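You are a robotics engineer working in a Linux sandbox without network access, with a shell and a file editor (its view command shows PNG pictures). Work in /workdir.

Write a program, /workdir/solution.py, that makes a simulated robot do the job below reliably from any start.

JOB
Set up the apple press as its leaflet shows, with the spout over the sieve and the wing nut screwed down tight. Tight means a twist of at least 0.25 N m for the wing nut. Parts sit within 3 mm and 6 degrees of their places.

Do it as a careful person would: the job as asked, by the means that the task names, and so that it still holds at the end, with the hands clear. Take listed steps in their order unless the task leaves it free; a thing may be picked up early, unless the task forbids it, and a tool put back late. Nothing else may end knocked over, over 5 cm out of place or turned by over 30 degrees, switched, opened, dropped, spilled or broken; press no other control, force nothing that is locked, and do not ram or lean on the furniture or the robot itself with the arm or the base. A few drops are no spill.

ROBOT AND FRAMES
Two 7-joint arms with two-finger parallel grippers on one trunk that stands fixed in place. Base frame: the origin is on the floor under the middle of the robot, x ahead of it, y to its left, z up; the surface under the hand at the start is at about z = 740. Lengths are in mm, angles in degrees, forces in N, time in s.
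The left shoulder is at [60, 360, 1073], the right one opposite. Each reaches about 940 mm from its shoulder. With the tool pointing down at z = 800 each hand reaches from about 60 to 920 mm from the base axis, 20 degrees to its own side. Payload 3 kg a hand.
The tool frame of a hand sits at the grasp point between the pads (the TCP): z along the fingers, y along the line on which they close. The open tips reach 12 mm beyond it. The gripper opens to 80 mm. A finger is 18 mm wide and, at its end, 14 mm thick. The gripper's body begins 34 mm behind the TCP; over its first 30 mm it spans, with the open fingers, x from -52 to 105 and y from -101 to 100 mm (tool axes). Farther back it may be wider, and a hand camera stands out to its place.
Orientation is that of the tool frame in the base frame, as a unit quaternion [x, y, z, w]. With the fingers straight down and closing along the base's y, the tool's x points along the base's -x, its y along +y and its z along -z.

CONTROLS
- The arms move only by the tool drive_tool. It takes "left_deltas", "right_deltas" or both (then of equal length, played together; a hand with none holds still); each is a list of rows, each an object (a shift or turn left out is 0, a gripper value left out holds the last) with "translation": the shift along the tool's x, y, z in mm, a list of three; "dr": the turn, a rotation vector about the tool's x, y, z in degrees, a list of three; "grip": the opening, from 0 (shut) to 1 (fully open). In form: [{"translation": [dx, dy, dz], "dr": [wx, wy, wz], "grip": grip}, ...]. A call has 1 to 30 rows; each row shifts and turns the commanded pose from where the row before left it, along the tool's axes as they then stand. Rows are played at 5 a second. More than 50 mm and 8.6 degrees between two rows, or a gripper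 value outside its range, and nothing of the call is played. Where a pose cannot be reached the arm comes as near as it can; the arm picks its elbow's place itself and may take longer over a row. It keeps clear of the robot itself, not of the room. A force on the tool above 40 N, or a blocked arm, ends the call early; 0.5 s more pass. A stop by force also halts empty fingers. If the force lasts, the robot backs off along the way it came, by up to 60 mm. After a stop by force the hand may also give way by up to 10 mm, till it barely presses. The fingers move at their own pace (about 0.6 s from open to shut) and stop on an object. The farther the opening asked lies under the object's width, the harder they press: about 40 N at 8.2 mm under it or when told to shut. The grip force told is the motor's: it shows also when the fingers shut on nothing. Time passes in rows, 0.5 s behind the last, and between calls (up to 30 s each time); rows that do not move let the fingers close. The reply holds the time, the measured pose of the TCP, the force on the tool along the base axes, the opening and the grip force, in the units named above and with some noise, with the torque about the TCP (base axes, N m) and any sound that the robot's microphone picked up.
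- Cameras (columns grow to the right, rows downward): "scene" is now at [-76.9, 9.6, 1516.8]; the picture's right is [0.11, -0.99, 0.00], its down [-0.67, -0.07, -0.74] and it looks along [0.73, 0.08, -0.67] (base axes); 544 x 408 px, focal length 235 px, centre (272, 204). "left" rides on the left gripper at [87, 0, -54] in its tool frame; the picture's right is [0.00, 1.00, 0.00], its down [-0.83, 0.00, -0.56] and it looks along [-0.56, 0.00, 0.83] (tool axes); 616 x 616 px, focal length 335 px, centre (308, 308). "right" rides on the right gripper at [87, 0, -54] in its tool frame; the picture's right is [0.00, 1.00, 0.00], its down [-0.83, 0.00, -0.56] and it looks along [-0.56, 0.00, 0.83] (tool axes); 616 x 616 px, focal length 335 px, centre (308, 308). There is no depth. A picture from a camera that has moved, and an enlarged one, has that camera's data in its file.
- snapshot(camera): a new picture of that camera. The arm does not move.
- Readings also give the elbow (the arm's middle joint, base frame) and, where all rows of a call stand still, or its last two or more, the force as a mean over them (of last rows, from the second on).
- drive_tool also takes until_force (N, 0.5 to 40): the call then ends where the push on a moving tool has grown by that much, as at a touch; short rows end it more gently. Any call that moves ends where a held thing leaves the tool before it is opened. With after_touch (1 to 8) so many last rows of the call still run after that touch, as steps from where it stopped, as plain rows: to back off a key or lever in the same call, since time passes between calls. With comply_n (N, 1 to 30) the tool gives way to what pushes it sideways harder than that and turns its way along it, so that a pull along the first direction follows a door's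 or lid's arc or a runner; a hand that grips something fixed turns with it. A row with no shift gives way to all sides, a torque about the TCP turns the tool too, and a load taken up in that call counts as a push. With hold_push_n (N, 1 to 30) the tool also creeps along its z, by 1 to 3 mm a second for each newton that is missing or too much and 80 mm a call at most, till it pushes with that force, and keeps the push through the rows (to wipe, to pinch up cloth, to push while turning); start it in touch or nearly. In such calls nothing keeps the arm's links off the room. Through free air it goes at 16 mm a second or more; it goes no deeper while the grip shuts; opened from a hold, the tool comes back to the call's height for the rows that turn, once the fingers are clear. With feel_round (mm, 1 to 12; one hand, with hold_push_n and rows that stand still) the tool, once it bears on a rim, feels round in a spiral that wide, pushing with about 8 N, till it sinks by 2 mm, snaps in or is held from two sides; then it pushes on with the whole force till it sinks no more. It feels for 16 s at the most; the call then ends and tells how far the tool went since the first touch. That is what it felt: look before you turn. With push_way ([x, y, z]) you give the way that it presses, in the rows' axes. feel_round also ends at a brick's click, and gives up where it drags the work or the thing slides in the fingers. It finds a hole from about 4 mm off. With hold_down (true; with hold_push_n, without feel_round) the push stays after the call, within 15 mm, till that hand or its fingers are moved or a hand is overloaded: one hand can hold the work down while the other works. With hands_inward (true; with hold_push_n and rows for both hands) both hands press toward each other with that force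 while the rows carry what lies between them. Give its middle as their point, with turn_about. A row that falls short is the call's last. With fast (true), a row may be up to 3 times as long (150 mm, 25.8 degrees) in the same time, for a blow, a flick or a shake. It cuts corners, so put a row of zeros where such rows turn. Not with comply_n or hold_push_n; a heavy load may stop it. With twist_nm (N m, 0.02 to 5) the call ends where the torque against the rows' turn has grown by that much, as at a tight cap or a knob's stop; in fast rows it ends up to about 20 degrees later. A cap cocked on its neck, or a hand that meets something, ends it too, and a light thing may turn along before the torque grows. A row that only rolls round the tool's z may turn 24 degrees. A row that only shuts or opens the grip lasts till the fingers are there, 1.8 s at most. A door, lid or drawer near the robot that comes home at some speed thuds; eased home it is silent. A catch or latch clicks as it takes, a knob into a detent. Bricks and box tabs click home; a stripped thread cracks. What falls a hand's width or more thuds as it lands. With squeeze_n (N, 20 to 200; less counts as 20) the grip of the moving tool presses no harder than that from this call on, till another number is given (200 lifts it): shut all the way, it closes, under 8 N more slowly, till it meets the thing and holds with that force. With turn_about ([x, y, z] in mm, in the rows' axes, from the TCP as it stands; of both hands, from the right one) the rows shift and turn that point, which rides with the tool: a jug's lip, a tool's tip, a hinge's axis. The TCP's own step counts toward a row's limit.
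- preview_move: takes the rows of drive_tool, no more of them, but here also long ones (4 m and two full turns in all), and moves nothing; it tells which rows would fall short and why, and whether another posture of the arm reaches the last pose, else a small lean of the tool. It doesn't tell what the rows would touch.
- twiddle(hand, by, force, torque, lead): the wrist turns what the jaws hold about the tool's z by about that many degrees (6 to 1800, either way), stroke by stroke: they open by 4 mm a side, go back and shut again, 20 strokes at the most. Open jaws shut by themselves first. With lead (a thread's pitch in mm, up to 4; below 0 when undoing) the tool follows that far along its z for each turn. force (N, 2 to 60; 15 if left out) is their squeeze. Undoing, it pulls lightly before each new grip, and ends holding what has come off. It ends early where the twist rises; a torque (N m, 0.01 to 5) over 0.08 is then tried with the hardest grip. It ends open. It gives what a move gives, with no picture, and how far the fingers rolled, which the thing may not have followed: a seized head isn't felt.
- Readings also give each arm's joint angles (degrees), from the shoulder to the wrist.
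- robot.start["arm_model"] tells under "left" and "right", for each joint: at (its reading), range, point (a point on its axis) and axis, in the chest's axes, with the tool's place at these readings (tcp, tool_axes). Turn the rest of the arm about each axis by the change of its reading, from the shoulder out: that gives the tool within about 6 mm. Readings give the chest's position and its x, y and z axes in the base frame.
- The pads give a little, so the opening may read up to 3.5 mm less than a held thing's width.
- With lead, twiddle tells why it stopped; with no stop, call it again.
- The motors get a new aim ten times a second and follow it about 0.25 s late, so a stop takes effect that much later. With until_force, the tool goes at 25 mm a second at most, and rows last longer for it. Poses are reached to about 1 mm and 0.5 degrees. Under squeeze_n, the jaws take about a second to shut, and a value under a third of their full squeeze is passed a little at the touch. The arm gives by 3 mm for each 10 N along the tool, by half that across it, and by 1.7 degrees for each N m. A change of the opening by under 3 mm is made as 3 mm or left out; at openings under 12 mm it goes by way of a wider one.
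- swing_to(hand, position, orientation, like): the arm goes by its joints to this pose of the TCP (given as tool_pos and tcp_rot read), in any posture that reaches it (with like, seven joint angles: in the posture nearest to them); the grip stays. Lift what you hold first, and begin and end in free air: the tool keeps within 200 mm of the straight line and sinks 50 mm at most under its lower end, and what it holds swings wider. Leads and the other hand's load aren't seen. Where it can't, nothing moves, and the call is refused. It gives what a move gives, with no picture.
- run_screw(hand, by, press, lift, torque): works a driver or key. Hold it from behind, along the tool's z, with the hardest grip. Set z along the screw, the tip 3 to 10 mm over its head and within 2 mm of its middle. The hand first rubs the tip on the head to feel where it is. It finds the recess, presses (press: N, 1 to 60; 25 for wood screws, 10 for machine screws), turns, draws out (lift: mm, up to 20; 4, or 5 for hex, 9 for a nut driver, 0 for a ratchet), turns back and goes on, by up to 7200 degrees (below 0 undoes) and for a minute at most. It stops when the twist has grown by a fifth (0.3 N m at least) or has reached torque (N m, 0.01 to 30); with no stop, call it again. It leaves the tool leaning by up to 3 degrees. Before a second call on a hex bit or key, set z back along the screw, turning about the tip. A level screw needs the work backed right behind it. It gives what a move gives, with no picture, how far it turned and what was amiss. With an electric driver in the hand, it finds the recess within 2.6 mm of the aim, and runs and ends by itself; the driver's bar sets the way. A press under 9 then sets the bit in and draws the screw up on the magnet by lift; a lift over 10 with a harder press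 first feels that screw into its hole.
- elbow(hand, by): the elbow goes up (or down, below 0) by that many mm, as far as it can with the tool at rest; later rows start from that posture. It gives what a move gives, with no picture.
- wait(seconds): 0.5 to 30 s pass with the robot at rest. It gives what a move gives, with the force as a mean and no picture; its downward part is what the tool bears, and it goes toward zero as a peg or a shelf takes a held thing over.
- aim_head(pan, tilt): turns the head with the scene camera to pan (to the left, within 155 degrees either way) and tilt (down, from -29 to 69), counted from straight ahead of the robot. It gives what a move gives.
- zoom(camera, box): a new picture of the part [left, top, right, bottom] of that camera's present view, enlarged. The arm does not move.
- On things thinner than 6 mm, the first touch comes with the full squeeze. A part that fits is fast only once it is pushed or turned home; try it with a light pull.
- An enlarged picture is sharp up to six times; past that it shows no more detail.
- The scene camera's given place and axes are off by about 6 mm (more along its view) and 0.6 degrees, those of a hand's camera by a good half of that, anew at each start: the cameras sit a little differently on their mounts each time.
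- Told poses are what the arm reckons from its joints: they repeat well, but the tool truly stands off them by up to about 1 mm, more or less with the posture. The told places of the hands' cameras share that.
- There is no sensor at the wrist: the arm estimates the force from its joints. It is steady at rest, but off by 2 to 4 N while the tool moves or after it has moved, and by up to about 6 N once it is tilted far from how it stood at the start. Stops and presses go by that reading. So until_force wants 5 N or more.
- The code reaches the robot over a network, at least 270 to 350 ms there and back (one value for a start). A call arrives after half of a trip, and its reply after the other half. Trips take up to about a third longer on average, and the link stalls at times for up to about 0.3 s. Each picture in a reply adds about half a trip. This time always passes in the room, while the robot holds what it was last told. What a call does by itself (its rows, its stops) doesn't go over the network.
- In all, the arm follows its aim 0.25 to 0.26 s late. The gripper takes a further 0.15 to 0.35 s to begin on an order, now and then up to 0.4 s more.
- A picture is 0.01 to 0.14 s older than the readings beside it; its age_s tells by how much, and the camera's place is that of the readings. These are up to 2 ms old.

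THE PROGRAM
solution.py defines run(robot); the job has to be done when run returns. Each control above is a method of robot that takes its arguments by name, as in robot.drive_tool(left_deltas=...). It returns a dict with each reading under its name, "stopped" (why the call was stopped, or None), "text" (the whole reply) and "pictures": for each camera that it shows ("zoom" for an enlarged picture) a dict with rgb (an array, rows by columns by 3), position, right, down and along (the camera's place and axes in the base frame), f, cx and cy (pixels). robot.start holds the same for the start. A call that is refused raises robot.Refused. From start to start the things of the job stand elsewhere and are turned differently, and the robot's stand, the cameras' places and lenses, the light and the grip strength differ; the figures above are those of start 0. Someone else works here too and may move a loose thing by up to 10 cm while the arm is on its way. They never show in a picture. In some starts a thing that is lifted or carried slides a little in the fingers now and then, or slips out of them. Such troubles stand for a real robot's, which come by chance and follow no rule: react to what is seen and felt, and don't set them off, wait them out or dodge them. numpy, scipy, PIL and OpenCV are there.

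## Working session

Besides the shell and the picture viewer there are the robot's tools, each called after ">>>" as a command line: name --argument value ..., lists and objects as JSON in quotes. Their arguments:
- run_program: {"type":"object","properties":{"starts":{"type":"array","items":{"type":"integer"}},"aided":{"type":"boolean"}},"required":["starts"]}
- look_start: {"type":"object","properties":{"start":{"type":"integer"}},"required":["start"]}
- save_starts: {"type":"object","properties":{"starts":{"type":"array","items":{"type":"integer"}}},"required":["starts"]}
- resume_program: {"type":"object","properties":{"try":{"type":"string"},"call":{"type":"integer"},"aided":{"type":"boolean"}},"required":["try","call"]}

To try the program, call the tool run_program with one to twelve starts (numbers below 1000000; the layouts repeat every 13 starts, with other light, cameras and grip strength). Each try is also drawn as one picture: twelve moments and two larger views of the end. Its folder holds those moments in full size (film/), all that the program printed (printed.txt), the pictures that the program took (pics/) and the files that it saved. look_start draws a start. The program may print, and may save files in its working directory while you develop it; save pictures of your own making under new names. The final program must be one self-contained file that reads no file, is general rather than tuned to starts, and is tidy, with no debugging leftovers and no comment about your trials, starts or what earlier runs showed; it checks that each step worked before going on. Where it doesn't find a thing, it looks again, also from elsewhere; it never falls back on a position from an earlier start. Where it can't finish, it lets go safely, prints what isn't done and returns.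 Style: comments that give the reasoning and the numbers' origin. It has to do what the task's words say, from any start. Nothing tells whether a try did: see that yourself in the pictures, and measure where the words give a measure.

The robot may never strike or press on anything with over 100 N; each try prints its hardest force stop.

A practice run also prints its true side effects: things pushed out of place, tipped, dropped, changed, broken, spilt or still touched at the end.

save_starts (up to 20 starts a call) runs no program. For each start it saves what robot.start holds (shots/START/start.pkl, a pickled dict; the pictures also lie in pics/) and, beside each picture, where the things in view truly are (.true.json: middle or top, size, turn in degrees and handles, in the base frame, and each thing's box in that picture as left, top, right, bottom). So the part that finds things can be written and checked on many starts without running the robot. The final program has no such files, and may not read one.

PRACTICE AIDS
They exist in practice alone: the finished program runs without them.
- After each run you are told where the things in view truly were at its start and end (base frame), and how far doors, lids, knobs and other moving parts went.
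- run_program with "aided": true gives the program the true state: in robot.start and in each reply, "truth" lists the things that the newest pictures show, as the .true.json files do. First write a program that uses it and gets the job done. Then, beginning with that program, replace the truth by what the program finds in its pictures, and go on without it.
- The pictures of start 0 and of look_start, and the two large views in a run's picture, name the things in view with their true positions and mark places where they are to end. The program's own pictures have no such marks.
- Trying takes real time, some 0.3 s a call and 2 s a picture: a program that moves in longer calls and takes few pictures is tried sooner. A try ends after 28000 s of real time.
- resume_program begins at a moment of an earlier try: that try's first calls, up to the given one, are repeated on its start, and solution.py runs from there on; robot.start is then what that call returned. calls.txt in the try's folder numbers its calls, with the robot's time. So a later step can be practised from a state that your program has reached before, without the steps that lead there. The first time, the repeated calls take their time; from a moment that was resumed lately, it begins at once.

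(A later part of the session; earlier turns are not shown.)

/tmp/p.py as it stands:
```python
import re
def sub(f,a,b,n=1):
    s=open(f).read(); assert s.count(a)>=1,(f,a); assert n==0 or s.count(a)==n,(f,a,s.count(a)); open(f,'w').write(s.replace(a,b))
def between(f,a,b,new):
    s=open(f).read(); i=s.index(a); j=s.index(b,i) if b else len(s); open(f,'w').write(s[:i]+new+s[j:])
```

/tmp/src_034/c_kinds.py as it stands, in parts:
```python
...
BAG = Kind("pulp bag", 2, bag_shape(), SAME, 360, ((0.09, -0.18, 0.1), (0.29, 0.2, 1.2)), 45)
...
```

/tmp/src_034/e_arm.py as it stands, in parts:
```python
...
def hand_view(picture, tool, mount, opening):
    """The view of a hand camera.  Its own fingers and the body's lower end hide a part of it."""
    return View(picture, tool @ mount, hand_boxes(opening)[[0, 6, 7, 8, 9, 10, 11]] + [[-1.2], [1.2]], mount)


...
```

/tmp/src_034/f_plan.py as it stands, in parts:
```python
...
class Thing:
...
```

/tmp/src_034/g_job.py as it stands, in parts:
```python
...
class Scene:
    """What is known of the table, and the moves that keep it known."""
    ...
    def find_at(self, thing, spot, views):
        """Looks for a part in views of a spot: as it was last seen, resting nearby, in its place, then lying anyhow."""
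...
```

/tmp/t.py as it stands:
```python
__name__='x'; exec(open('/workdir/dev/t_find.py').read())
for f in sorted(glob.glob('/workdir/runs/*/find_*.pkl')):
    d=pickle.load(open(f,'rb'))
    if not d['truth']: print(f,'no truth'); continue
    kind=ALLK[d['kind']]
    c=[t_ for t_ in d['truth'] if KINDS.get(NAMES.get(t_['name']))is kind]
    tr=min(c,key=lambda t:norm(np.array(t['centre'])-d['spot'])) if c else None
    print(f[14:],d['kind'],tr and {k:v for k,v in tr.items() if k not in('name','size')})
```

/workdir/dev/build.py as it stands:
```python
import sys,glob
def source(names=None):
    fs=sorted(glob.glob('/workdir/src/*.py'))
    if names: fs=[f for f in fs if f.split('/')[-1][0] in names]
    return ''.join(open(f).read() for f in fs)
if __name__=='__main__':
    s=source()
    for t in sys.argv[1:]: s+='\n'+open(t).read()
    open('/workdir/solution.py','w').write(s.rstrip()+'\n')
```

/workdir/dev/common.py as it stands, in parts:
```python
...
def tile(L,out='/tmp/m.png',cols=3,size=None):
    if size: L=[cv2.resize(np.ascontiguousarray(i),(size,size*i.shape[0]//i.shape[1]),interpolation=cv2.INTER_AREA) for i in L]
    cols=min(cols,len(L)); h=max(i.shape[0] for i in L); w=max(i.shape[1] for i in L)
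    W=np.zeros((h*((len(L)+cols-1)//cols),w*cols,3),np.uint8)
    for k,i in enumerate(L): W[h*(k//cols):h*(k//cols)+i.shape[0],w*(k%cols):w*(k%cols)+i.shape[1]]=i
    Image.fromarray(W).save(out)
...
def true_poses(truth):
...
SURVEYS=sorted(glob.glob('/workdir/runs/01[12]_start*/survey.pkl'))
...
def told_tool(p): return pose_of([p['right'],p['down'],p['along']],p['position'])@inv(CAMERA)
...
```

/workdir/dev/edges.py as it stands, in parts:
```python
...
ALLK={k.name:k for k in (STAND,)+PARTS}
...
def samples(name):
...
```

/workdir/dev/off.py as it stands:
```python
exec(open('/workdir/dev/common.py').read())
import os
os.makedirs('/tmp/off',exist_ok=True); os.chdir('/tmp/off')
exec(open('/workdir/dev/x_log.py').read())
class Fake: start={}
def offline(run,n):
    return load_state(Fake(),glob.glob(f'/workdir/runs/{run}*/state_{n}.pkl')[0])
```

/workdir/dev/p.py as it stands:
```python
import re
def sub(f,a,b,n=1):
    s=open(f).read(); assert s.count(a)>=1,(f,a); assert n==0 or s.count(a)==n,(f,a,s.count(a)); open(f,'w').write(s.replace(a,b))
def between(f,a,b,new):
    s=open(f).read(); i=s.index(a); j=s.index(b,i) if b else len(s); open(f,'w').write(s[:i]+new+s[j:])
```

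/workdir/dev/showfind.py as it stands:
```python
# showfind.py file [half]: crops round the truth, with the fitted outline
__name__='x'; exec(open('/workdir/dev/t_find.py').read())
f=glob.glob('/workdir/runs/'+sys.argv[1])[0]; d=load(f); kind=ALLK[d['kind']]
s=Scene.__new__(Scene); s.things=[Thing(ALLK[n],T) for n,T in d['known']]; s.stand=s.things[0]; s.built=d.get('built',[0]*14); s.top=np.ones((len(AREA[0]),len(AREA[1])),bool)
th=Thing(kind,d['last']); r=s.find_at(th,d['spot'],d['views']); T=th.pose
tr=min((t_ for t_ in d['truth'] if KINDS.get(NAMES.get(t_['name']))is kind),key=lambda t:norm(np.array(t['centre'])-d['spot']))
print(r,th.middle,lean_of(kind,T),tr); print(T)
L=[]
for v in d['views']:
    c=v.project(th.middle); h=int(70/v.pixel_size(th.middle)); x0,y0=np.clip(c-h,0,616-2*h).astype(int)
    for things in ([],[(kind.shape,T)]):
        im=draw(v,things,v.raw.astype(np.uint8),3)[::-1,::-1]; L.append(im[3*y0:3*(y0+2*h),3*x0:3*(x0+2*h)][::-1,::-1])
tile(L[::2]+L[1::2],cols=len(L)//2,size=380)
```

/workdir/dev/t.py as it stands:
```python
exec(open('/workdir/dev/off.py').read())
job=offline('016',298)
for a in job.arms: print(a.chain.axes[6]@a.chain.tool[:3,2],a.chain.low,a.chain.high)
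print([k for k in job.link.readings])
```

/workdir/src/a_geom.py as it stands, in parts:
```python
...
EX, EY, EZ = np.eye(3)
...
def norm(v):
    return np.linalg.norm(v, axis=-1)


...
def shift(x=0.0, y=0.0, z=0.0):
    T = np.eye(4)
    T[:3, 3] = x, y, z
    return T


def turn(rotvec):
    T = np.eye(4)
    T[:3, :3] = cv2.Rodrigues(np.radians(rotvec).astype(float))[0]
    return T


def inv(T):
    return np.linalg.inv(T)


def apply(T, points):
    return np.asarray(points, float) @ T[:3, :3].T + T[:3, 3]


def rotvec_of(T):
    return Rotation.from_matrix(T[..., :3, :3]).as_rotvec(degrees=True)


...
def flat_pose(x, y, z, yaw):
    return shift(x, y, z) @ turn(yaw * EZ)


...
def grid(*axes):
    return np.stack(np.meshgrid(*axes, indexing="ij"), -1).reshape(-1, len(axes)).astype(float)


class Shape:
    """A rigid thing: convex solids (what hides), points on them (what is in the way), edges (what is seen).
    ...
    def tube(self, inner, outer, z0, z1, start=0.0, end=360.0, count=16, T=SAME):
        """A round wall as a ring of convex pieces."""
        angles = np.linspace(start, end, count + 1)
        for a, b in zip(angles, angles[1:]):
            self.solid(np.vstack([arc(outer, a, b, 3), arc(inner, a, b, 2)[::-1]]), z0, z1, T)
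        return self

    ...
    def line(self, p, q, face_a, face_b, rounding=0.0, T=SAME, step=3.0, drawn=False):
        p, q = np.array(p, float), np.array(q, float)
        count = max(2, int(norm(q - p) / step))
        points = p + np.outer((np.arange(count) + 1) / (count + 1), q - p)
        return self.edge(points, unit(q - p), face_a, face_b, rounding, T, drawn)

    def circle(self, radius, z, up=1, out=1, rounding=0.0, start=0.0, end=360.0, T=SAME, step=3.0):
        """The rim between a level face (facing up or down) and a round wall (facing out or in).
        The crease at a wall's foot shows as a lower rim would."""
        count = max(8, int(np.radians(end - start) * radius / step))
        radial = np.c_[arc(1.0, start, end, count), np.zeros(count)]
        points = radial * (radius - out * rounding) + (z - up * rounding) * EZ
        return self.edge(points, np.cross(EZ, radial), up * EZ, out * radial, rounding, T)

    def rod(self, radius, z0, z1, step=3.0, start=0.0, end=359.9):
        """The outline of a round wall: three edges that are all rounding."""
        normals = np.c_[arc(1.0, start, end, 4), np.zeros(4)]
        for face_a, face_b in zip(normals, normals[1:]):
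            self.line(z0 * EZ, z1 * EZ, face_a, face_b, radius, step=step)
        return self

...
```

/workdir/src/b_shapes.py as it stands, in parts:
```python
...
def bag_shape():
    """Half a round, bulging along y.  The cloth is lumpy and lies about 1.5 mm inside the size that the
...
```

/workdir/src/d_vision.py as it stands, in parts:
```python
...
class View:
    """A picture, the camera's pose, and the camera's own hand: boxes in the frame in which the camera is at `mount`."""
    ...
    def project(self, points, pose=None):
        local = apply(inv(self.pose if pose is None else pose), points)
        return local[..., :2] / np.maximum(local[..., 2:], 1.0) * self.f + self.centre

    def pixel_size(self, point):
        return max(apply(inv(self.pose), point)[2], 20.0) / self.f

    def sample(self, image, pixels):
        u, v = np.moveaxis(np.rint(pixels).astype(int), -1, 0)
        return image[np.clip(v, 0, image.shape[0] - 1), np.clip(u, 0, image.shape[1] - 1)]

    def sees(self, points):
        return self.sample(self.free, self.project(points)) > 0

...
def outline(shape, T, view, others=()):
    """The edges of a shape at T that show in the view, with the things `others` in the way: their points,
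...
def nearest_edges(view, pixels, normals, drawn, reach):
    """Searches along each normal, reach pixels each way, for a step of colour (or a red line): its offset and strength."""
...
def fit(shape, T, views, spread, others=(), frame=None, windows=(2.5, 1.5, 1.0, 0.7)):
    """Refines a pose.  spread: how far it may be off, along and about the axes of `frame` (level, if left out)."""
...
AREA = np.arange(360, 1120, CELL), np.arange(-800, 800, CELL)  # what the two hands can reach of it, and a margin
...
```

```bash
cd /workdir && cp /tmp/t.py dev/t.py && OMP_NUM_THREADS=1 python3 dev/t.py
```

```text
022_start0/find_158.pkl drip pan {'centre': [657.0, 291.0, 751.0], 'yaw': 90.0, 'tilt': 0, 'foot_top_z': [740.0, 762.0]}
022_start0/find_181.pkl drip pan {'centre': [511.0, 695.0, 751.0], 'yaw': 62.0, 'tilt': 180, 'foot_top_z': [740.0, 762.0]}
022_start0/find_203.pkl drip pan {'centre': [558.0, 196.0, 751.0], 'yaw': -26.0, 'tilt': 0, 'foot_top_z': [740.0, 762.0]}
022_start0/find_391.pkl block {'centre': [710.0, 23.0, 957.0], 'yaw': 92.0, 'tilt': 0, 'foot_top_z': [947.0, 967.0]}
022_start0/find_71.pkl drip pan {'centre': [747.0, 256.0, 751.0], 'yaw': 79.0, 'tilt': 0, 'foot_top_z': [740.0, 762.0]}
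022_start10/find_234.pkl block {'centre': [630.0, -210.0, 750.0], 'yaw': 134.0, 'tilt': 0, 'foot_top_z': [740.0, 760.0]}
022_start3/find_102.pkl drip pan {'centre': [606.0, 119.0, 831.0], 'yaw': 90.0, 'tilt': 0, 'foot_top_z': [820.0, 842.0]}
022_start3/find_246.pkl block {'centre': [801.0, -428.0, 750.0], 'yaw': 11.0, 'tilt': 0, 'foot_top_z': [740.0, 760.0]}
022_start3/find_272.pkl block {'centre': [571.0, 122.0, 957.0], 'yaw': 93.0, 'tilt': 0, 'foot_top_z': [947.0, 967.0]}
022_start3/find_324.pkl block {'centre': [618.0, 111.0, 957.0], 'yaw': -89.0, 'tilt': 0, 'foot_top_z': [947.0, 967.0]}
024_start14/find_192.pkl half-moon board {'centre': [648.0, 480.0, 756.0], 'yaw': -90.0, 'tilt': 0, 'foot_top_z': [740.0, 772.0]}
024_start43/find_241.pkl block {'centre': [655.0, -156.0, 750.0], 'yaw': -55.0, 'tilt': 0, 'foot_top_z': [740.0, 760.0]}
024_start43/find_92.pkl drip pan {'centre': [723.0, 329.0, 751.0], 'yaw': -94.0, 'tilt': 0, 'foot_top_z': [740.0, 762.0]}
024_start45/find_120.pkl beaker {'centre': [338.0, 175.0, 28.0], 'yaw': -66.0, 'tilt': 90, 'foot_top_z': [-6.0, 62.0]}
024_start45/find_148.pkl beaker {'centre': [338.0, 175.0, 28.0], 'yaw': -66.0, 'tilt': 90, 'foot_top_z': [-6.0, 62.0]}
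024_start45/find_159.pkl beaker {'centre': [338.0, 175.0, 28.0], 'yaw': -66.0, 'tilt': 90, 'foot_top_z': [-6.0, 62.0]}
024_start45/find_172.pkl beaker {'centre': [338.0, 175.0, 28.0], 'yaw': -66.0, 'tilt': 90, 'foot_top_z': [-6.0, 62.0]}
024_start45/find_191.pkl beaker {'centre': [338.0, 175.0, 28.0], 'yaw': -66.0, 'tilt': 90, 'foot_top_z': [-6.0, 62.0]}
024_start45/find_202.pkl beaker {'centre': [338.0, 175.0, 28.0], 'yaw': -66.0, 'tilt': 90, 'foot_top_z': [-6.0, 62.0]}
024_start45/find_221.pkl beaker {'centre': [338.0, 175.0, 28.0], 'yaw': -66.0, 'tilt': 90, 'foot_top_z': [-6.0, 62.0]}
024_start45/find_234.pkl beaker {'centre': [338.0, 175.0, 28.0], 'yaw': -66.0, 'tilt': 90, 'foot_top_z': [-6.0, 62.0]}
024_start45/find_64.pkl beaker {'centre': [338.0, 175.0, 28.0], 'yaw': -66.0, 'tilt': 90, 'foot_top_z': [-6.0, 62.0]}
024_start45/find_91.pkl beaker {'centre': [338.0, 175.0, 28.0], 'yaw': -66.0, 'tilt': 90, 'foot_top_z': [-6.0, 62.0]}
024_start46/find_134.pkl drip pan {'centre': [811.0, 657.0, 751.0], 'yaw': -90.0, 'tilt': 0, 'foot_top_z': [740.0, 762.0]}
024_start46/find_158.pkl drip pan {'centre': [745.0, 324.0, 751.0], 'yaw': -120.0, 'tilt': 0, 'foot_top_z': [740.0, 762.0]}
024_start46/find_180.pkl drip pan {'centre': [669.0, 424.0, 751.0], 'yaw': 165.0, 'tilt': 0, 'foot_top_z': [740.0, 762.0]}
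024_start46/find_208.pkl drip pan {'centre': [669.0, 424.0, 751.0], 'yaw': 165.0, 'tilt': 0, 'foot_top_z': [740.0, 762.0]}
024_start46/find_240.pkl cage {'centre': [705.0, -174.0, 780.0], 'yaw': -22.0, 'tilt': 0, 'foot_top_z': [740.0, 820.0]}
024_start46/find_269.pkl cage {'centre': [705.0, -174.0, 780.0], 'yaw': -22.0, 'tilt': 0, 'foot_top_z': [740.0, 820.0]}
024_start46/find_278.pkl cage {'centre': [705.0, -174.0, 780.0], 'yaw': -22.0, 'tilt': 0, 'foot_top_z': [740.0, 820.0]}
024_start46/find_287.pkl cage {'centre': [705.0, -174.0, 780.0], 'yaw': -22.0, 'tilt': 0, 'foot_top_z': [740.0, 820.0]}
024_start46/find_313.pkl cage {'centre': [705.0, -174.0, 780.0], 'yaw': -22.0, 'tilt': 0, 'foot_top_z': [740.0, 820.0]}
024_start46/find_324.pkl cage {'centre': [705.0, -174.0, 780.0], 'yaw': -22.0, 'tilt': 0, 'foot_top_z': [740.0, 820.0]}
024_start46/find_334.pkl cage {'centre': [705.0, -174.0, 780.0], 'yaw': -22.0, 'tilt': 0, 'foot_top_z': [740.0, 820.0]}
024_start46/find_404.pkl pulp bag {'centre': [666.0, 52.0, 859.0], 'yaw': -92.0, 'tilt': 0, 'foot_top_z': [823.0, 895.0]}
024_start46/find_91.pkl block {'centre': [823.0, 34.0, 750.0], 'yaw': 6.0, 'tilt': 0, 'foot_top_z': [740.0, 760.0]}
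025_start46/find_433.pkl pulp bag {'centre': [666.0, 52.0, 859.0], 'yaw': -92.0, 'tilt': 0, 'foot_top_z': [823.0, 895.0]}
025_start46/find_462.pkl pulp bag {'centre': [666.0, 52.0, 859.0], 'yaw': -92.0, 'tilt': 0, 'foot_top_z': [823.0, 895.0]}
025_start46/find_490.pkl pulp bag {'centre': [666.0, 52.0, 859.0], 'yaw': -92.0, 'tilt': 0, 'foot_top_z': [823.0, 895.0]}
025_start46/find_520.pkl pulp bag {'centre': [666.0, 52.0, 859.0], 'yaw': -92.0, 'tilt': 0, 'foot_top_z': [823.0, 895.0]}
034_start26/find_269.pkl block {'centre': [792.0, -159.0, 750.0], 'yaw': -33.0, 'tilt': 0, 'foot_top_z': [740.0, 760.0]}
034_start27/find_212.pkl half-moon board {'centre': [649.0, 480.0, 756.0], 'yaw': -91.0, 'tilt': 0, 'foot_top_z': [740.0, 772.0]}
034_start27/find_76.pkl sieve {'centre': [512.0, 389.0, 753.0], 'yaw': 21.0, 'tilt': 0, 'foot_top_z': [740.0, 767.0]}
034_start28/find_131.pkl pulp bag {'centre': [622.0, 237.0, 776.0], 'yaw': -147.0, 'tilt': 0, 'foot_top_z': [740.0, 812.0]}
034_start28/find_181.pkl pulp bag {'centre': [753.0, 397.0, 765.0], 'yaw': 49.0, 'tilt': 90, 'foot_top_z': [732.0, 798.0]}
034_start28/find_197.pkl pulp bag {'centre': [756.0, 404.0, 765.0], 'yaw': 52.0, 'tilt': 90, 'foot_top_z': [732.0, 798.0]}
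034_start28/find_229.pkl pulp bag {'centre': [602.0, 553.0, 765.0], 'yaw': -93.0, 'tilt': 90, 'foot_top_z': [732.0, 798.0]}
034_start28/find_245.pkl pulp bag {'centre': [602.0, 553.0, 765.0], 'yaw': -94.0, 'tilt': 90, 'foot_top_z': [732.0, 798.0]}
034_start28/find_254.pkl pulp bag {'centre': [595.0, 10.0, 859.0], 'yaw': 89.0, 'tilt': 0, 'foot_top_z': [823.0, 895.0]}
034_start28/find_271.pkl pulp bag {'centre': [594.0, 11.0, 859.0], 'yaw': 89.0, 'tilt': 0, 'foot_top_z': [823.0, 895.0]}
034_start28/find_283.pkl cage {'centre': [621.0, 8.0, 863.0], 'yaw': -56.0, 'tilt': 0, 'foot_top_z': [823.0, 903.0]}
034_start28/find_363.pkl pulp bag {'centre': [594.0, 580.0, 765.0], 'yaw': -66.0, 'tilt': 90, 'foot_top_z': [732.0, 798.0]}
034_start28/find_388.pkl pulp bag {'centre': [594.0, 580.0, 765.0], 'yaw': -66.0, 'tilt': 90, 'foot_top_z': [732.0, 798.0]}
034_start32/find_111.pkl block {'centre': [797.0, 148.0, 750.0], 'yaw': -22.0, 'tilt': 0, 'foot_top_z': [740.0, 760.0]}
034_start32/find_128.pkl block {'centre': [796.0, 151.0, 750.0], 'yaw': -23.0, 'tilt': 0, 'foot_top_z': [740.0, 760.0]}
034_start32/find_203.pkl pulp bag {'centre': [882.0, 327.0, 765.0], 'yaw': -47.0, 'tilt': 90, 'foot_top_z': [732.0, 798.0]}
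034_start32/find_228.pkl pulp bag {'centre': [869.0, 321.0, 765.0], 'yaw': -37.0, 'tilt': 90, 'foot_top_z': [732.0, 798.0]}
034_start32/find_253.pkl pulp bag {'centre': [846.0, 299.0, 765.0], 'yaw': -41.0, 'tilt': 90, 'foot_top_z': [732.0, 798.0]}
034_start32/find_286.pkl pulp bag {'centre': [594.0, 578.0, 765.0], 'yaw': 83.0, 'tilt': 90, 'foot_top_z': [732.0, 798.0]}
034_start32/find_304.pkl pulp bag {'centre': [593.0, 579.0, 765.0], 'yaw': 82.0, 'tilt': 90, 'foot_top_z': [732.0, 798.0]}
034_start32/find_329.pkl pulp bag {'centre': [592.0, 575.0, 765.0], 'yaw': 83.0, 'tilt': 90, 'foot_top_z': [732.0, 798.0]}
034_start32/find_357.pkl pulp bag {'centre': [592.0, 575.0, 765.0], 'yaw': 83.0, 'tilt': 90, 'foot_top_z': [732.0, 798.0]}
034_start32/find_384.pkl pulp bag {'centre': [591.0, 572.0, 765.0], 'yaw': 84.0, 'tilt': 90, 'foot_top_z': [732.0, 798.0]}
034_start32/find_63.pkl beaker {'centre': [522.0, 103.0, 783.0], 'yaw': -137.0, 'tilt': 0, 'foot_top_z': [758.0, 808.0]}
034_start34/find_251.pkl block {'centre': [553.0, -445.0, 750.0], 'yaw': 80.0, 'tilt': 0, 'foot_top_z': [740.0, 760.0]}
```

```bash
cd /workdir && OMP_NUM_THREADS=1 python3 dev/showfind.py '034_start28/find_131.pkl'
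```

```text
True [621.38 238.82 776.  ] 0.00038754741025546666 {'name': 'apple pulp bag', 'centre': [622.0, 237.0, 776.0], 'size': [105.0, 51.0, 72.0], 'yaw': -147.0, 'tilt': 0, 'foot_top_z': [740.0, 812.0]}
[[ -0.84   0.54   0.   607.16]
 [ -0.54  -0.84  -0.   261.16]
 [  0.    -0.     1.   740.  ]
 [  0.     0.     0.     1.  ]]
```

View /tmp/m.png

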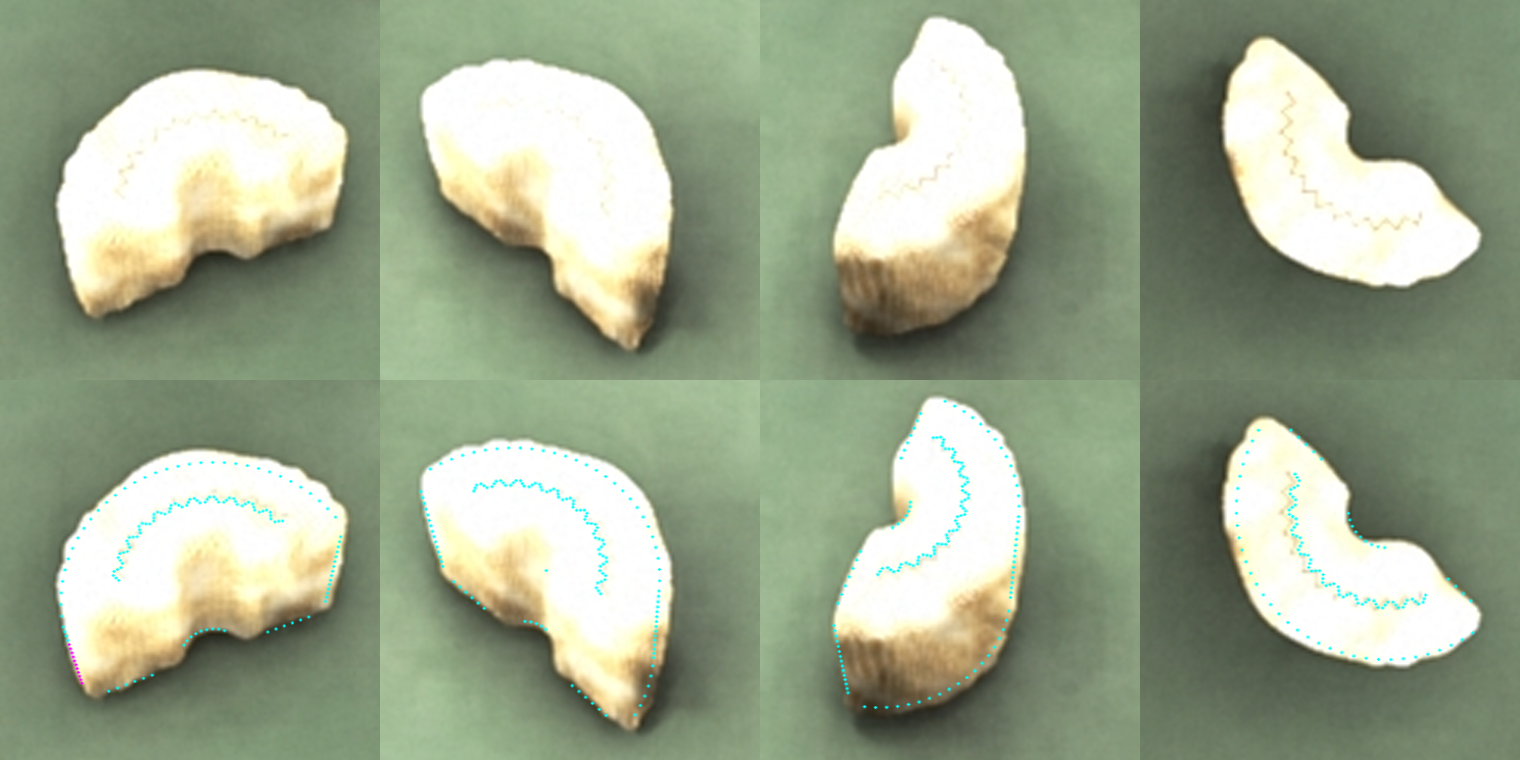

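```bash
cd /workdir && cat > dev/bagcal.py <<'EOF'
__name__='x'; exec(open('/workdir/dev/edges.py').read())
def load(f):
    d=pickle.load(open(f,'rb')); views=[]
    for raw,pose,ff,c,free in d['views']:
        v=View(dict(rgb=raw,f=ff,cx=c[0]+.5,cy=c[1]+.5),pose); v.free=np.unpackbits(free)[:v.free.size].reshape(v.free.shape); v.raw=raw; v.inside=v.free; views.append(v)
    d['views']=views; return d
def mask(v): return (v.colours[...,2]>0.25)&(v.colours[...,0]>0.04)
def lying():
    out=[]
    for f in sorted(glob.glob('/workdir/runs/034*/find_*.pkl')):
        d=pickle.load(open(f,'rb'))
        if d['kind']!='pulp bag': continue
        tr=min((t for t in d['truth'] if 'bag' in t['name']),key=lambda t:norm(np.array(t['centre'])-d['spot']))
        if tr['centre'][2]>800: continue
        d=load(f)
        if tr['tilt']==0: C=[flat_pose(*tr['centre'],tr['yaw'])@shift(0,-27,-36)]
        else: C=[flat_pose(*tr['centre'],tr['yaw'])@turn(-90*EX)@turn(r*EZ)@shift(0,-27,-36) for r in (8.5,-8.5)]
        sc=[np.mean([v.sample(mask(v),v.project(apply(T,BAG.shape.skin))).mean() for v in d['views']]) for T in C]
        out.append((d['views'],C[np.argmax(sc)],[(ALLK[n].shape,P) for n,P in d['known']],f,d))
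    return out
if len(sys.argv)>1:
    S=lying(); sh=BAG.shape; E0=sh.edges.copy()
    if sys.argv[1]=='hull':
        L=[]
        CAL=pickle.load(open('/workdir/dev/cal.pkl','rb'))
        for f in SURVEYS[:4]:
            truth,log,start=pickle.load(open(f,'rb')); tp=true_poses(truth)
            views=[hand_view(e['pic'],shift(*CAL[f,e['side']][2])@told_tool(e['pic']),CAL[f,e['side']][0],80) for e in log if e['tag'] in('survey','stand')]
            for T in [T for n,T in tp if n=='bag']:
                v=min(views,key=lambda v:norm((v.eye-apply(T,(0,27,0)))[:2])+1000*(1-v.sees(apply(T,sh.skin)).mean()))
                G=grid(np.arange(-10,62,.33),np.arange(-60,60,.33),[66])[:,[1,0,2]]; px=v.project(apply(T,G)).astype(np.float32).reshape(-1,364,2)
                im=np.clip(cv2.remap(v.rgb,px[...,0],px[...,1],cv2.INTER_CUBIC)-25,0,255).astype(np.uint8)
                for r in (13,50.5): cv2.circle(im,(182,30),int(r*3.03),(0,0,255),1)
                cv2.line(im,(0,39),(363,39),(0,0,255),1); L.append(im[::-1]); print(apply(inv(T),v.eye).round())
        tile(L,cols=4)
EOF
OMP_NUM_THREADS=1 python3 dev/bagcal.py hull
```

```text
[ 99.  67. 435.]
[ 57.  14. 450.]
[  71. -108.  438.]
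[134. 131. 454.]
[137. 134. 452.]
[ 35. -59. 452.]
[ 35.  74. 434.]
[-56. -36. 449.]
```

View /tmp/m.png

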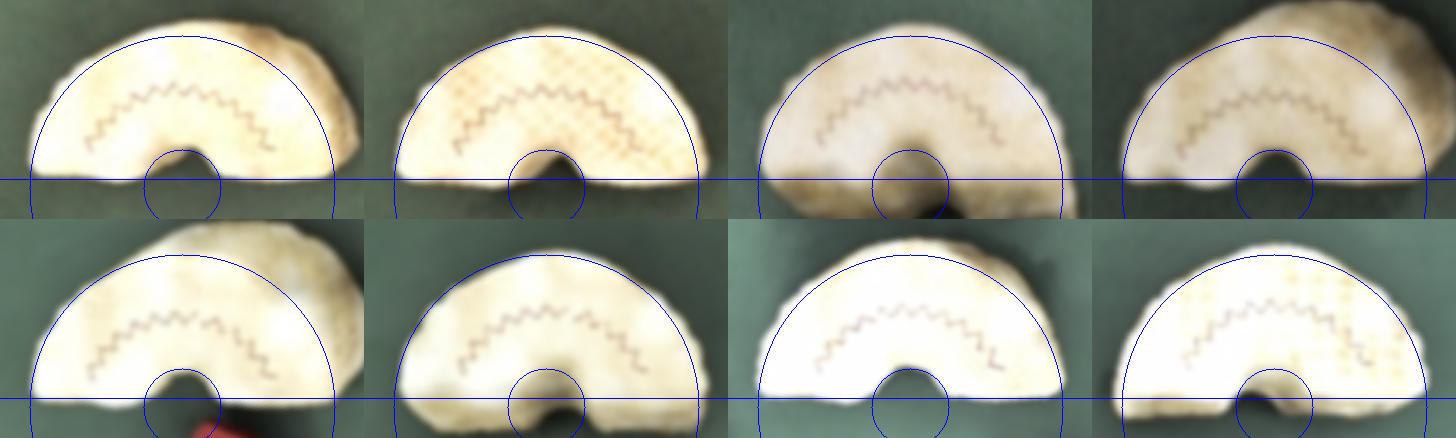

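```bash
cd /workdir && cat >> dev/bagcal.py <<'EOF'
    else:
      U=[s for s in samples('bag')]
      U=[(v,fit(sh,T,v,(2,2,.05,.01,.01,2),o)[0],o) for v,T,o in U]
      for SS in ([s[:3] for s in S],U[:-7],U[-7:]):
        gid=np.array([GROUP[r.tobytes()][1] for r in E0]); gs=sorted(set(gid[E0[:,13]==0])); R={g:[] for g in gs}
        for views,T,o in SS:
            for v in views:
                for g in gs:
                    sh.edges=E0[gid==g]; P,n,w,dr=outline(sh,T,v,o)
                    if not len(P): continue
                    E=sh.edges[cKDTree(apply(T,sh.edges[:,:3])).query(P)[1]]
                    size=v.pixel_size(P.mean(0)); px=v.project(P); off,st=nearest_edges(v,px,n,dr,np.full(len(P),max(2,5.0/size)))
                    J=np.stack([((v.project(P+E[:,k:k+3]@T[:3,:3].T*.1)-px)*n).sum(1)*10*size for k in(6,9)],1)
                    R[g].append(np.c_[off*size*np.sign(J.sum(1)),st,np.degrees(np.arctan2(abs(J[:,1]),abs(J[:,0])))])
        print(len(SS))
        for g in gs:
            if not R[g]: continue
            r=np.vstack(R[g]); E=E0[gid==g]; ok=r[:,1]>.1
            print(f"{str(E[0,:3].round(1)):22s} a{E[0,6:9].round(1)} b{E[0,9:12].round(1)} n{len(r):5d} ok {ok.mean():.2f}",*[f"| {np.median(r[m,0]):5.1f} ±{np.subtract(*np.percentile(r[m,0],[84,16]))/2:.1f} ({m.sum():4d})" if m.sum()>5 else '|'+' '*18 for m in [ok&(r[:,2]>=a)&(r[:,2]<a+30) for a in (0,30,60)]])
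EOF
OMP_NUM_THREADS=1 python3 dev/bagcal.py groups
```

```text
15
[0.  0.  9.8]          a[1.  0.2 0. ] b[0.4 0.9 0. ] n  105 ok 1.00 |                   |   1.8 ±0.6 ( 105) |                  
[0.  0.  9.8]          a[0.4 0.9 0. ] b[-0.4  0.9  0. ] n   15 ok 1.00 |                   |   1.7 ±0.4 (  15) |                  
[0.  0.  9.8]          a[-0.4  0.9  0. ] b[-1.   0.2  0. ] n  345 ok 0.61 |                   |   2.0 ±0.5 ( 211) |                  
[44.5  9.5 65. ]       a[0. 0. 1.] b[1.  0.2 0. ] n  678 ok 0.93 |   1.5 ±0.5 ( 391) |   1.9 ±0.6 ( 128) |   1.7 ±0.9 ( 111)
[11.6 13.8 65. ]       a[0. 0. 1.] b[-0.6 -0.8  0. ] n  369 ok 0.98 |   2.1 ±0.4 ( 275) |   1.9 ±0.6 (  68) |   0.9 ±0.6 (  17)
[20.5  8.  65. ]       a[0. 0. 1.] b[ 0. -1.  0.] n  287 ok 0.90 |   2.0 ±0.5 ( 225) |   1.7 ±0.1 (  22) |   1.8 ±0.2 (  12)
[-20.5   8.   65. ]    a[0. 0. 1.] b[ 0. -1.  0.] n  289 ok 0.98 |   2.1 ±0.8 ( 238) |   2.1 ±2.9 (  34) |   1.2 ±1.0 (  12)
[44.5  9.5  6.5]       a[ 0.  0. -1.] b[1.  0.2 0. ] n  722 ok 0.95 |   1.6 ±0.5 ( 518) |   1.1 ±1.7 ( 119) |   1.3 ±0.6 (  49)
[11.6 13.8  6.5]       a[ 0.  0. -1.] b[-0.6 -0.8  0. ] n  333 ok 0.96 |   2.0 ±0.5 ( 237) |   2.4 ±0.3 (  70) |   1.9 ±0.1 (  14)
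[20.5  8.   6.5]       a[ 0.  0. -1.] b[ 0. -1.  0.] n  225 ok 0.92 |   1.8 ±0.7 ( 179) |   1.5 ±0.3 (  16) |   0.5 ±0.5 (  12)
[-20.5   8.    6.5]    a[ 0.  0. -1.] b[ 0. -1.  0.] n  224 ok 1.00 |   1.6 ±0.5 ( 179) |  -1.5 ±2.6 (  33) |   0.9 ±0.5 (  12)
[45.   8.   9.8]       a[1.  0.2 0. ] b[ 0. -1.  0.] n  780 ok 0.90 |   1.4 ±2.1 ( 379) |   2.0 ±0.8 ( 306) |   1.9 ±0.3 (  14)
[-45.    8.    9.8]    a[-1.   0.2  0. ] b[ 0. -1.  0.] n  525 ok 0.88 |   1.9 ±0.9 ( 374) |   2.2 ±0.6 (  75) |   1.7 ±0.4 (  15)
52
[0.  0.  9.8]          a[0.4 0.9 0. ] b[-0.4  0.9  0. ] n   60 ok 1.00 |                   |   2.7 ±0.2 (  60) |                  
[0.  0.  9.8]          a[-0.4  0.9  0. ] b[-1.   0.2  0. ] n   30 ok 1.00 |                   |   2.4 ±0.2 (  30) |                  
[44.5  9.5 65. ]       a[0. 0. 1.] b[1.  0.2 0. ] n 1683 ok 0.64 |   1.5 ±0.4 (  20) |   1.7 ±0.6 (  85) |   1.6 ±1.0 ( 967)
[11.6 13.8 65. ]       a[0. 0. 1.] b[-0.6 -0.8  0. ] n  314 ok 0.71 |                   |                   |   0.3 ±0.5 ( 223)
[20.5  8.  65. ]       a[0. 0. 1.] b[ 0. -1.  0.] n  279 ok 0.74 |                   |                   |   1.1 ±0.7 ( 207)
[-20.5   8.   65. ]    a[0. 0. 1.] b[ 0. -1.  0.] n  304 ok 0.59 |                   |                   |   0.5 ±0.7 ( 180)
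[44.5  9.5  6.5]       a[ 0.  0. -1.] b[1.  0.2 0. ] n   74 ok 0.95 |                   |                   |   1.7 ±0.8 (  70)
[11.6 13.8  6.5]       a[ 0.  0. -1.] b[-0.6 -0.8  0. ] n   60 ok 0.60 |                   |                   |   1.7 ±0.8 (  29)
[20.5  8.   6.5]       a[ 0.  0. -1.] b[ 0. -1.  0.] n   10 ok 0.80 |                   |                   |   0.8 ±0.4 (   6)
[-20.5   8.    6.5]    a[ 0.  0. -1.] b[ 0. -1.  0.] n   10 ok 0.70 |                   |                   |   0.4 ±0.3 (   6)
[45.   8.   9.8]       a[1.  0.2 0. ] b[ 0. -1.  0.] n   60 ok 0.97 |   1.3 ±0.2 (  15) |   1.5 ±0.7 (  43) |                  
[-45.    8.    9.8]    a[-1.   0.2  0. ] b[ 0. -1.  0.] n   30 ok 1.00 |   0.2 ±0.5 (  15) |   1.3 ±0.3 (  15) |                  
7
[0.  0.  9.8]          a[1.  0.2 0. ] b[0.4 0.9 0. ] n   45 ok 1.00 |                   |   2.1 ±0.5 (  45) |                  
[0.  0.  9.8]          a[0.4 0.9 0. ] b[-0.4  0.9  0. ] n  195 ok 0.99 |                   |   2.1 ±0.7 ( 193) |                  
[0.  0.  9.8]          a[-0.4  0.9  0. ] b[-1.   0.2  0. ] n   60 ok 1.00 |                   |   1.5 ±1.2 (  60) |                  
[44.5  9.5 65. ]       a[0. 0. 1.] b[1.  0.2 0. ] n  342 ok 1.00 |   2.4 ±0.6 (   9) |   1.4 ±1.0 (  77) |   1.8 ±0.8 ( 256)
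[11.6 13.8 65. ]       a[0. 0. 1.] b[-0.6 -0.8  0. ] n  136 ok 0.90 |   2.3 ±0.6 (   8) |   1.4 ±1.1 (  23) |   0.8 ±0.8 (  91)
[20.5  8.  65. ]       a[0. 0. 1.] b[ 0. -1.  0.] n  103 ok 1.00 |   2.5 ±0.2 (   7) |   1.3 ±0.2 (  10) |   1.5 ±0.6 (  86)
[-20.5   8.   65. ]    a[0. 0. 1.] b[ 0. -1.  0.] n  103 ok 1.00 |   2.8 ±0.2 (   7) |   1.6 ±0.5 (  21) |   1.0 ±0.9 (  75)
[44.5  9.5  6.5]       a[ 0.  0. -1.] b[1.  0.2 0. ] n  419 ok 0.97 |                   |   1.1 ±0.9 ( 106) |   1.3 ±0.8 ( 301)
[11.6 13.8  6.5]       a[ 0.  0. -1.] b[-0.6 -0.8  0. ] n   25 ok 1.00 |                   |                   |   2.0 ±0.5 (  25)
[20.5  8.   6.5]       a[ 0.  0. -1.] b[ 0. -1.  0.] n   30 ok 1.00 |                   |                   |   0.6 ±1.0 (  30)
[-20.5   8.    6.5]    a[ 0.  0. -1.] b[ 0. -1.  0.] n   27 ok 1.00 |                   |                   |   0.4 ±1.0 (  27)
[45.   8.   9.8]       a[1.  0.2 0. ] b[ 0. -1.  0.] n  196 ok 0.99 |   0.8 ±0.3 (  32) |   1.8 ±0.9 (  90) |   1.6 ±0.7 (  72)
[-45.    8.    9.8]    a[-1.   0.2  0. ] b[ 0. -1.  0.] n  155 ok 0.99 |   2.4 ±0.5 (  45) |   1.5 ±0.5 (  29) |   1.4 ±0.5 (  80)
```

```bash
cd /workdir && cat > /tmp/e.py <<'EOF'
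import sys; sys.path.insert(0,'/workdir/dev')
from p import *
between('src/b_shapes.py','def bag_shape','    seam =','''def bag_shape():
    """Half a round, bulging along y.  The cloth has lumps of a millimetre, so the exact place comes from
    the red zigzag seam on top."""
    s = Shape().tube(13, 52.5, 0, 72, 2, 178, 8).rod(52.3, 5, 67, 4, 9, 171)
    s.solids = Shape().tube(15, 49.5, 3, 69, 6, 174, 6).solids
    for z, up in ((72, 1), (0, -1)):
        s.circle(52.2, z, up, 1, 5, 12, 168, step=4).circle(12, z, up, -1, 5, 50, 130, step=2)
        for sign in (1, -1):
            s.line((sign * 17, 7, z - 5 * up), (sign * 46, 7, z - 5 * up), up * EZ, -EY, 5, step=4)
    for sign in (1, -1):
        s.line((sign * 46.7, 6.7, 5), (sign * 46.7, 6.7, 67), sign * EX, -EY, 5, step=4)
''')
EOF
python3 /tmp/e.py; cat > dev/t_bag.py <<'EOF'
import sys; a=sys.argv[1:]; sys.argv=sys.argv[:1]
exec(open('/workdir/dev/bagcal.py').read())
for views,T0,o,f,d in lying()[int(a[0])::2]:
    s=Scene.__new__(Scene); s.things=[Thing(ALLK[n],T) for n,T in d['known']]; s.stand=s.things[0]; s.built=d.get('built',[0]*14); s.top=np.ones((len(AREA[0]),len(AREA[1])),bool)
    th=Thing(BAG,None); t=time.process_time(); r=s.find_at(th,d['spot'],views); T=th.pose
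    FL=shift(z=72)@turn(180*EY); fl=(T[:3,2]@T0[:3,2])<0; X=T@FL if fl else T; m=BAG.shape.middle
    print(f[14:],r,'flipped' if fl else 'ok     ',(apply(X,m)-apply(T0,m)).round(1),rotvec_of(inv(T0)@X).round(1),[round(fit(BAG.shape,Y,views,[2]*6)[1],2) for Y in (T0,T0@FL,T)],f'{time.process_time()-t:.0f}s',flush=True)
EOF
export OMP_NUM_THREADS=1; python3 dev/t_bag.py 0 > /tmp/a0 & python3 dev/t_bag.py 1 > /tmp/a1; wait; cat /tmp/a0 /tmp/a1
```

```text
034_start28/find_131.pkl True ok      [-0.8 -0.4  0. ] [-0.  0. -0.] [np.float64(0.68), np.float64(0.98), np.float64(0.68)] 9s
034_start28/find_197.pkl True ok      [-0.3 -1.   0.8] [ -0.8   0.7 -17.2] [np.float64(0.81), np.float64(0.82), np.float64(0.86)] 32s
034_start28/find_245.pkl True ok      [-0.3 -0.4  0.7] [-1.1  0.5 -0.7] [np.float64(0.98), np.float64(0.76), np.float64(0.98)] 36s
034_start28/find_388.pkl True ok      [-0.2  0.1  0.8] [-1.   0.6  0.1] [np.float64(0.99), np.float64(0.76), np.float64(0.99)] 35s
034_start32/find_228.pkl True ok      [-0.6  0.1 -0.3] [ -0.6  -0.2 -16.5] [np.float64(0.75), np.float64(0.62), np.float64(0.98)] 32s
034_start32/find_286.pkl True flipped [ 0.6 -0.1 -0.5] [-1.9 -0.1  0.7] [np.float64(0.91), np.float64(0.95), np.float64(0.95)] 34s
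034_start32/find_329.pkl True ok      [ 0.3 -0.7 -0.3] [-1.2  0.3  0.6] [np.float64(0.91), np.float64(0.98), np.float64(0.91)] 31s
034_start32/find_384.pkl True flipped [ 0.4  0.1 -0.3] [-1.9  0.6  0.6] [np.float64(0.92), np.float64(0.98), np.float64(0.98)] 31s
034_start28/find_181.pkl True ok      [-0.6 -0.8  0.8] [ -1.3   0.5 -17. ] [np.float64(0.85), np.float64(0.87), np.float64(0.86)] 31s
034_start28/find_229.pkl True ok      [-0.5 -0.2  0.7] [-0.8  0.5 -0.5] [np.float64(0.98), np.float64(0.77), np.float64(0.98)] 35s
034_start28/find_363.pkl True ok      [-0.1  0.   0.6] [-0.5  0.6  0. ] [np.float64(0.99), np.float64(0.77), np.float64(0.99)] 35s
034_start32/find_203.pkl True ok      [ 0.5  0.3 -0.8] [ -1.5   0.4 -17.1] [np.float64(0.7), np.float64(0.56), np.float64(0.98)] 34s
034_start32/find_253.pkl True ok      [-0.7 -0.   0.1] [-0.9  0.1  0.8] [np.float64(0.95), np.float64(0.83), np.float64(0.95)] 35s
034_start32/find_304.pkl True flipped [ 0.4 -0.6 -0.2] [-1.9  0.   0.5] [np.float64(0.9), np.float64(0.98), np.float64(0.98)] 31s
034_start32/find_357.pkl True ok      [ 0.2 -0.8 -0. ] [-1.5  0.4  0.6] [np.float64(0.93), np.float64(0.99), np.float64(0.93)] 33s
```

```bash
cd /workdir && for d in runs/034* runs/024* runs/022* runs/023*; do echo -n "$d: "; grep "verdict pulp bag" $d/log.txt | sed 's/.*pulp bag//' | tr '\n' ';' | cut -c1-170; echo; done; cat dev/trace.py; ls /tmp/tail*.py dev/
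```

```text
runs/034_start26:  True [ 1.6 -0.2  0.1] -2.7 0.1; True [-0.2 -0.   0.1] -0.4 0.5;

runs/034_start27:  True [-1.4  0.2  0.8] -0.0 0.4; True [ 0.5 -0.8  0.6] -0.1 0.7; True [ 0.3 -0.8 -0.2] 0.1 0.6;

runs/034_start28:  False [229.1 -17.3 -82.5] -55.5 179.0; True [1.2 1.9 0.2] 0.7 0.7; False [-398.9   96.1  -91.6] -36.4 84.9; True [ 0.9  1.2 -0.2] 0.6 1.3; False [-544.6  -66.2  -86.9] -

runs/034_start30:  True [-0.5  2.5 -0. ] -0.1 0.6; True [-0.4 -0.5  0.7] 0.1 0.6;

runs/034_start32:  True [-0.2 -1.   0.6] -0.3 0.5; False [-214.5  236.4  -92.3] 41.2 93.9; True [-0.8 -1.7  0.3] -0.2 0.7; False [-209.3  220.1  -79.6] 52.8 97.6; True [-0.6 -1.8  0.2] -0.

runs/034_start33:  True [0.5 1.6 0.2] -0.1 0.4; True [-0.8 -0.5  0.7] 0.6 0.6;

runs/034_start34:  True [0.  2.9 0.4] -0.1 0.6; True [ 0.1 -0.4  0.8] -0.2 0.5;

runs/034_start35:  True [-1.2  5.5  0.4] -0.4 0.2; True [ 1.3 -0.7  0.2] 0.4 0.1;

runs/024_start14:  True [-0.6  0.5  0.5] -1.0 0.3; True [ 0.2 -0.1  0.6] -0.0 0.6;

runs/024_start43:  True [0.7 0.4 0.6] -0.1 0.3; True [-0.1  0.3  0.6] -0.0 0.4;

runs/024_start45: 
runs/024_start46:  True [-0.2  0.7  0.6] 0.1 0.1; False [0.4 3.4 0.8] -0.9 0.4; False [0.7 3.5 0.3] -0.9 1.2; True [-0.3  0.6  0.2] 0.1 0.5;

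runs/022_start0:  True [-0.4  0.2  0.7] 0.2 0.3; True [-0.8  0.6 -0. ] -2.0 0.8;

runs/022_start10:  True [ 0.4 -0.5  0.3] -0.3 0.2; True [0.  0.6 0.6] 0.5 0.4;

runs/022_start3:  True [-0.1 -0.1  0.5] -0.0 0.4; True [-0.3 -0.1  0.9] -0.6 0.4;

runs/023_start3: 
# trace.py RUN name: changes of a thing's true pose
import sys,glob,pickle
for d in sorted(glob.glob(f'/workdir/runs/{sys.argv[1]}*')):
    last=None; a,b=([int(x) for x in sys.argv[3:]]+[0,9999][len(sys.argv)-3:])
    for f in sorted(glob.glob(d+'/fits/*_truth.pkl')):
        n=int(f[-14:-10])
        now=[(tuple(int(v) for v in t['centre']),int(t['yaw']),t.get('tilt')) for t in pickle.load(open(f,'rb')) if sys.argv[2] in t['name']]
        if now and not set(now)<=set(last or []) and a<=n<=b: print(n,*now)
        last=(last or [])[-6:]+now if now else last
/tmp/tail.py

dev/:
bagcal.py
build.py
cal.pkl
common.py
crop.py
dims_fing.py
dims_parts.py
dims_stand.py
dims_stand2.py
edges.py
endcheck.py
fit0.py
kin.py
lg.py
lib0.py
mk.sh
mont.py
off.py
p.py
showfind.py
slides.py
t.py
t_bag.py
t_clutter.py
t_det.py
t_find.py
t_grip.py
t_plan.py
trace.py
x_log.py
x_nut.py
x_run.py
x_survey.py
```

```bash
cd /workdir && ls runs/034_start30/fits/*pan*.jpg runs/034_start33/fits/*pan*.jpg; grep -A22 "take drip pan" runs/034_start30/log.txt | grep "fit\|==" | cut -c1-150; cat dev/mont.py; python3 dev/mont.py 3 520 0 $(ls runs/034_start30/fits/*pan.jpg | head -2) $(ls runs/034_start33/fits/*pan.jpg | head -1)
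```

```text
runs/034_start30/fits/0044_pan.jpg
runs/034_start30/fits/0044_panb.jpg
runs/034_start30/fits/0078_pan.jpg
runs/034_start30/fits/0082_pan.jpg
runs/034_start30/fits/0082_panb.jpg
runs/034_start30/fits/0085_pan.jpg
runs/034_start30/fits/0085_panb.jpg
runs/034_start30/fits/0087_pan.jpg
runs/034_start30/fits/0087_panb.jpg
runs/034_start30/fits/0091_pan.jpg
runs/034_start30/fits/0091_panb.jpg
runs/034_start30/fits/0095_pan.jpg
runs/034_start30/fits/0095_panb.jpg
runs/034_start30/fits/0100_pan.jpg
runs/034_start30/fits/0100_panb.jpg
runs/034_start33/fits/0089_pan.jpg
runs/034_start33/fits/0093_pan.jpg
runs/034_start33/fits/0093_panb.jpg
runs/034_start33/fits/0097_pan.jpg
runs/034_start33/fits/0097_panb.jpg
runs/034_start33/fits/0099_pan.jpg
runs/034_start33/fits/0099_panb.jpg
runs/034_start33/fits/0103_pan.jpg
runs/034_start33/fits/0103_panb.jpg
runs/034_start33/fits/0108_pan.jpg
runs/034_start33/fits/0108_panb.jpg
== take drip pan left g70 cost=3.6 from [734.46 326.86 740.  ] yaw 176 to [685.13  89.27 820.09] yaw -180 cpu=24
     fit pan share=0.77 d=[-0.2  -0.23 -0.05  0.   -0.    1.  ] at=[734.25 328.13 739.94] yaw=170.9 tilt=0.0
     fit pan share=0.76 d=[ 0.35 -1.36  0.32  0.26 -0.11 -0.28] at=[734.25 329.58 740.27] yaw=171.2 tilt=0.2
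     fit pan share=0.75 d=[ 0.65 -0.56 -0.93 -0.01  0.36 -0.02] at=[735.53 329.03 737.01] yaw=170.8 tilt=0.4
== put [685.13  89.27 820.09] -179.9
     fit pan share=0.60 d=[-0.27  0.03 -0.14 -0.03 -0.29  0.08] at=[ 684.35   89.72 1035.94] yaw=179.8 tilt=0.5
     fit pan share=0.70 d=[0.15 0.01 0.21 0.14 0.69 0.13] at=[ 685.4    90.1  1030.55] yaw=179.9 tilt=0.6
import sys
from PIL import Image, ImageDraw
def mont(files,out,cols=3,size=None,rot=0):
    ims=[Image.open(f).convert('RGB').rotate(rot) for f in files]
    if size: ims=[i.resize((size,int(size*i.height/i.width)),Image.LANCZOS) for i in ims]
    w=max(i.width for i in ims);h=max(i.height for i in ims)
    W=Image.new('RGB',(w*min(cols,len(ims)),h*((len(ims)+cols-1)//cols)))
    for k,i in enumerate(ims):
        ImageDraw.Draw(i).text((3,3),files[k].split('/')[-1],fill=(255,255,0))
        W.paste(i,(w*(k%cols),h*(k//cols)))
    W.save(out)
if __name__=='__main__':
    cols,size,rot=map(int,sys.argv[1:4])
    mont(sys.argv[4:],'/tmp/m.png',cols,size or None,rot)
```

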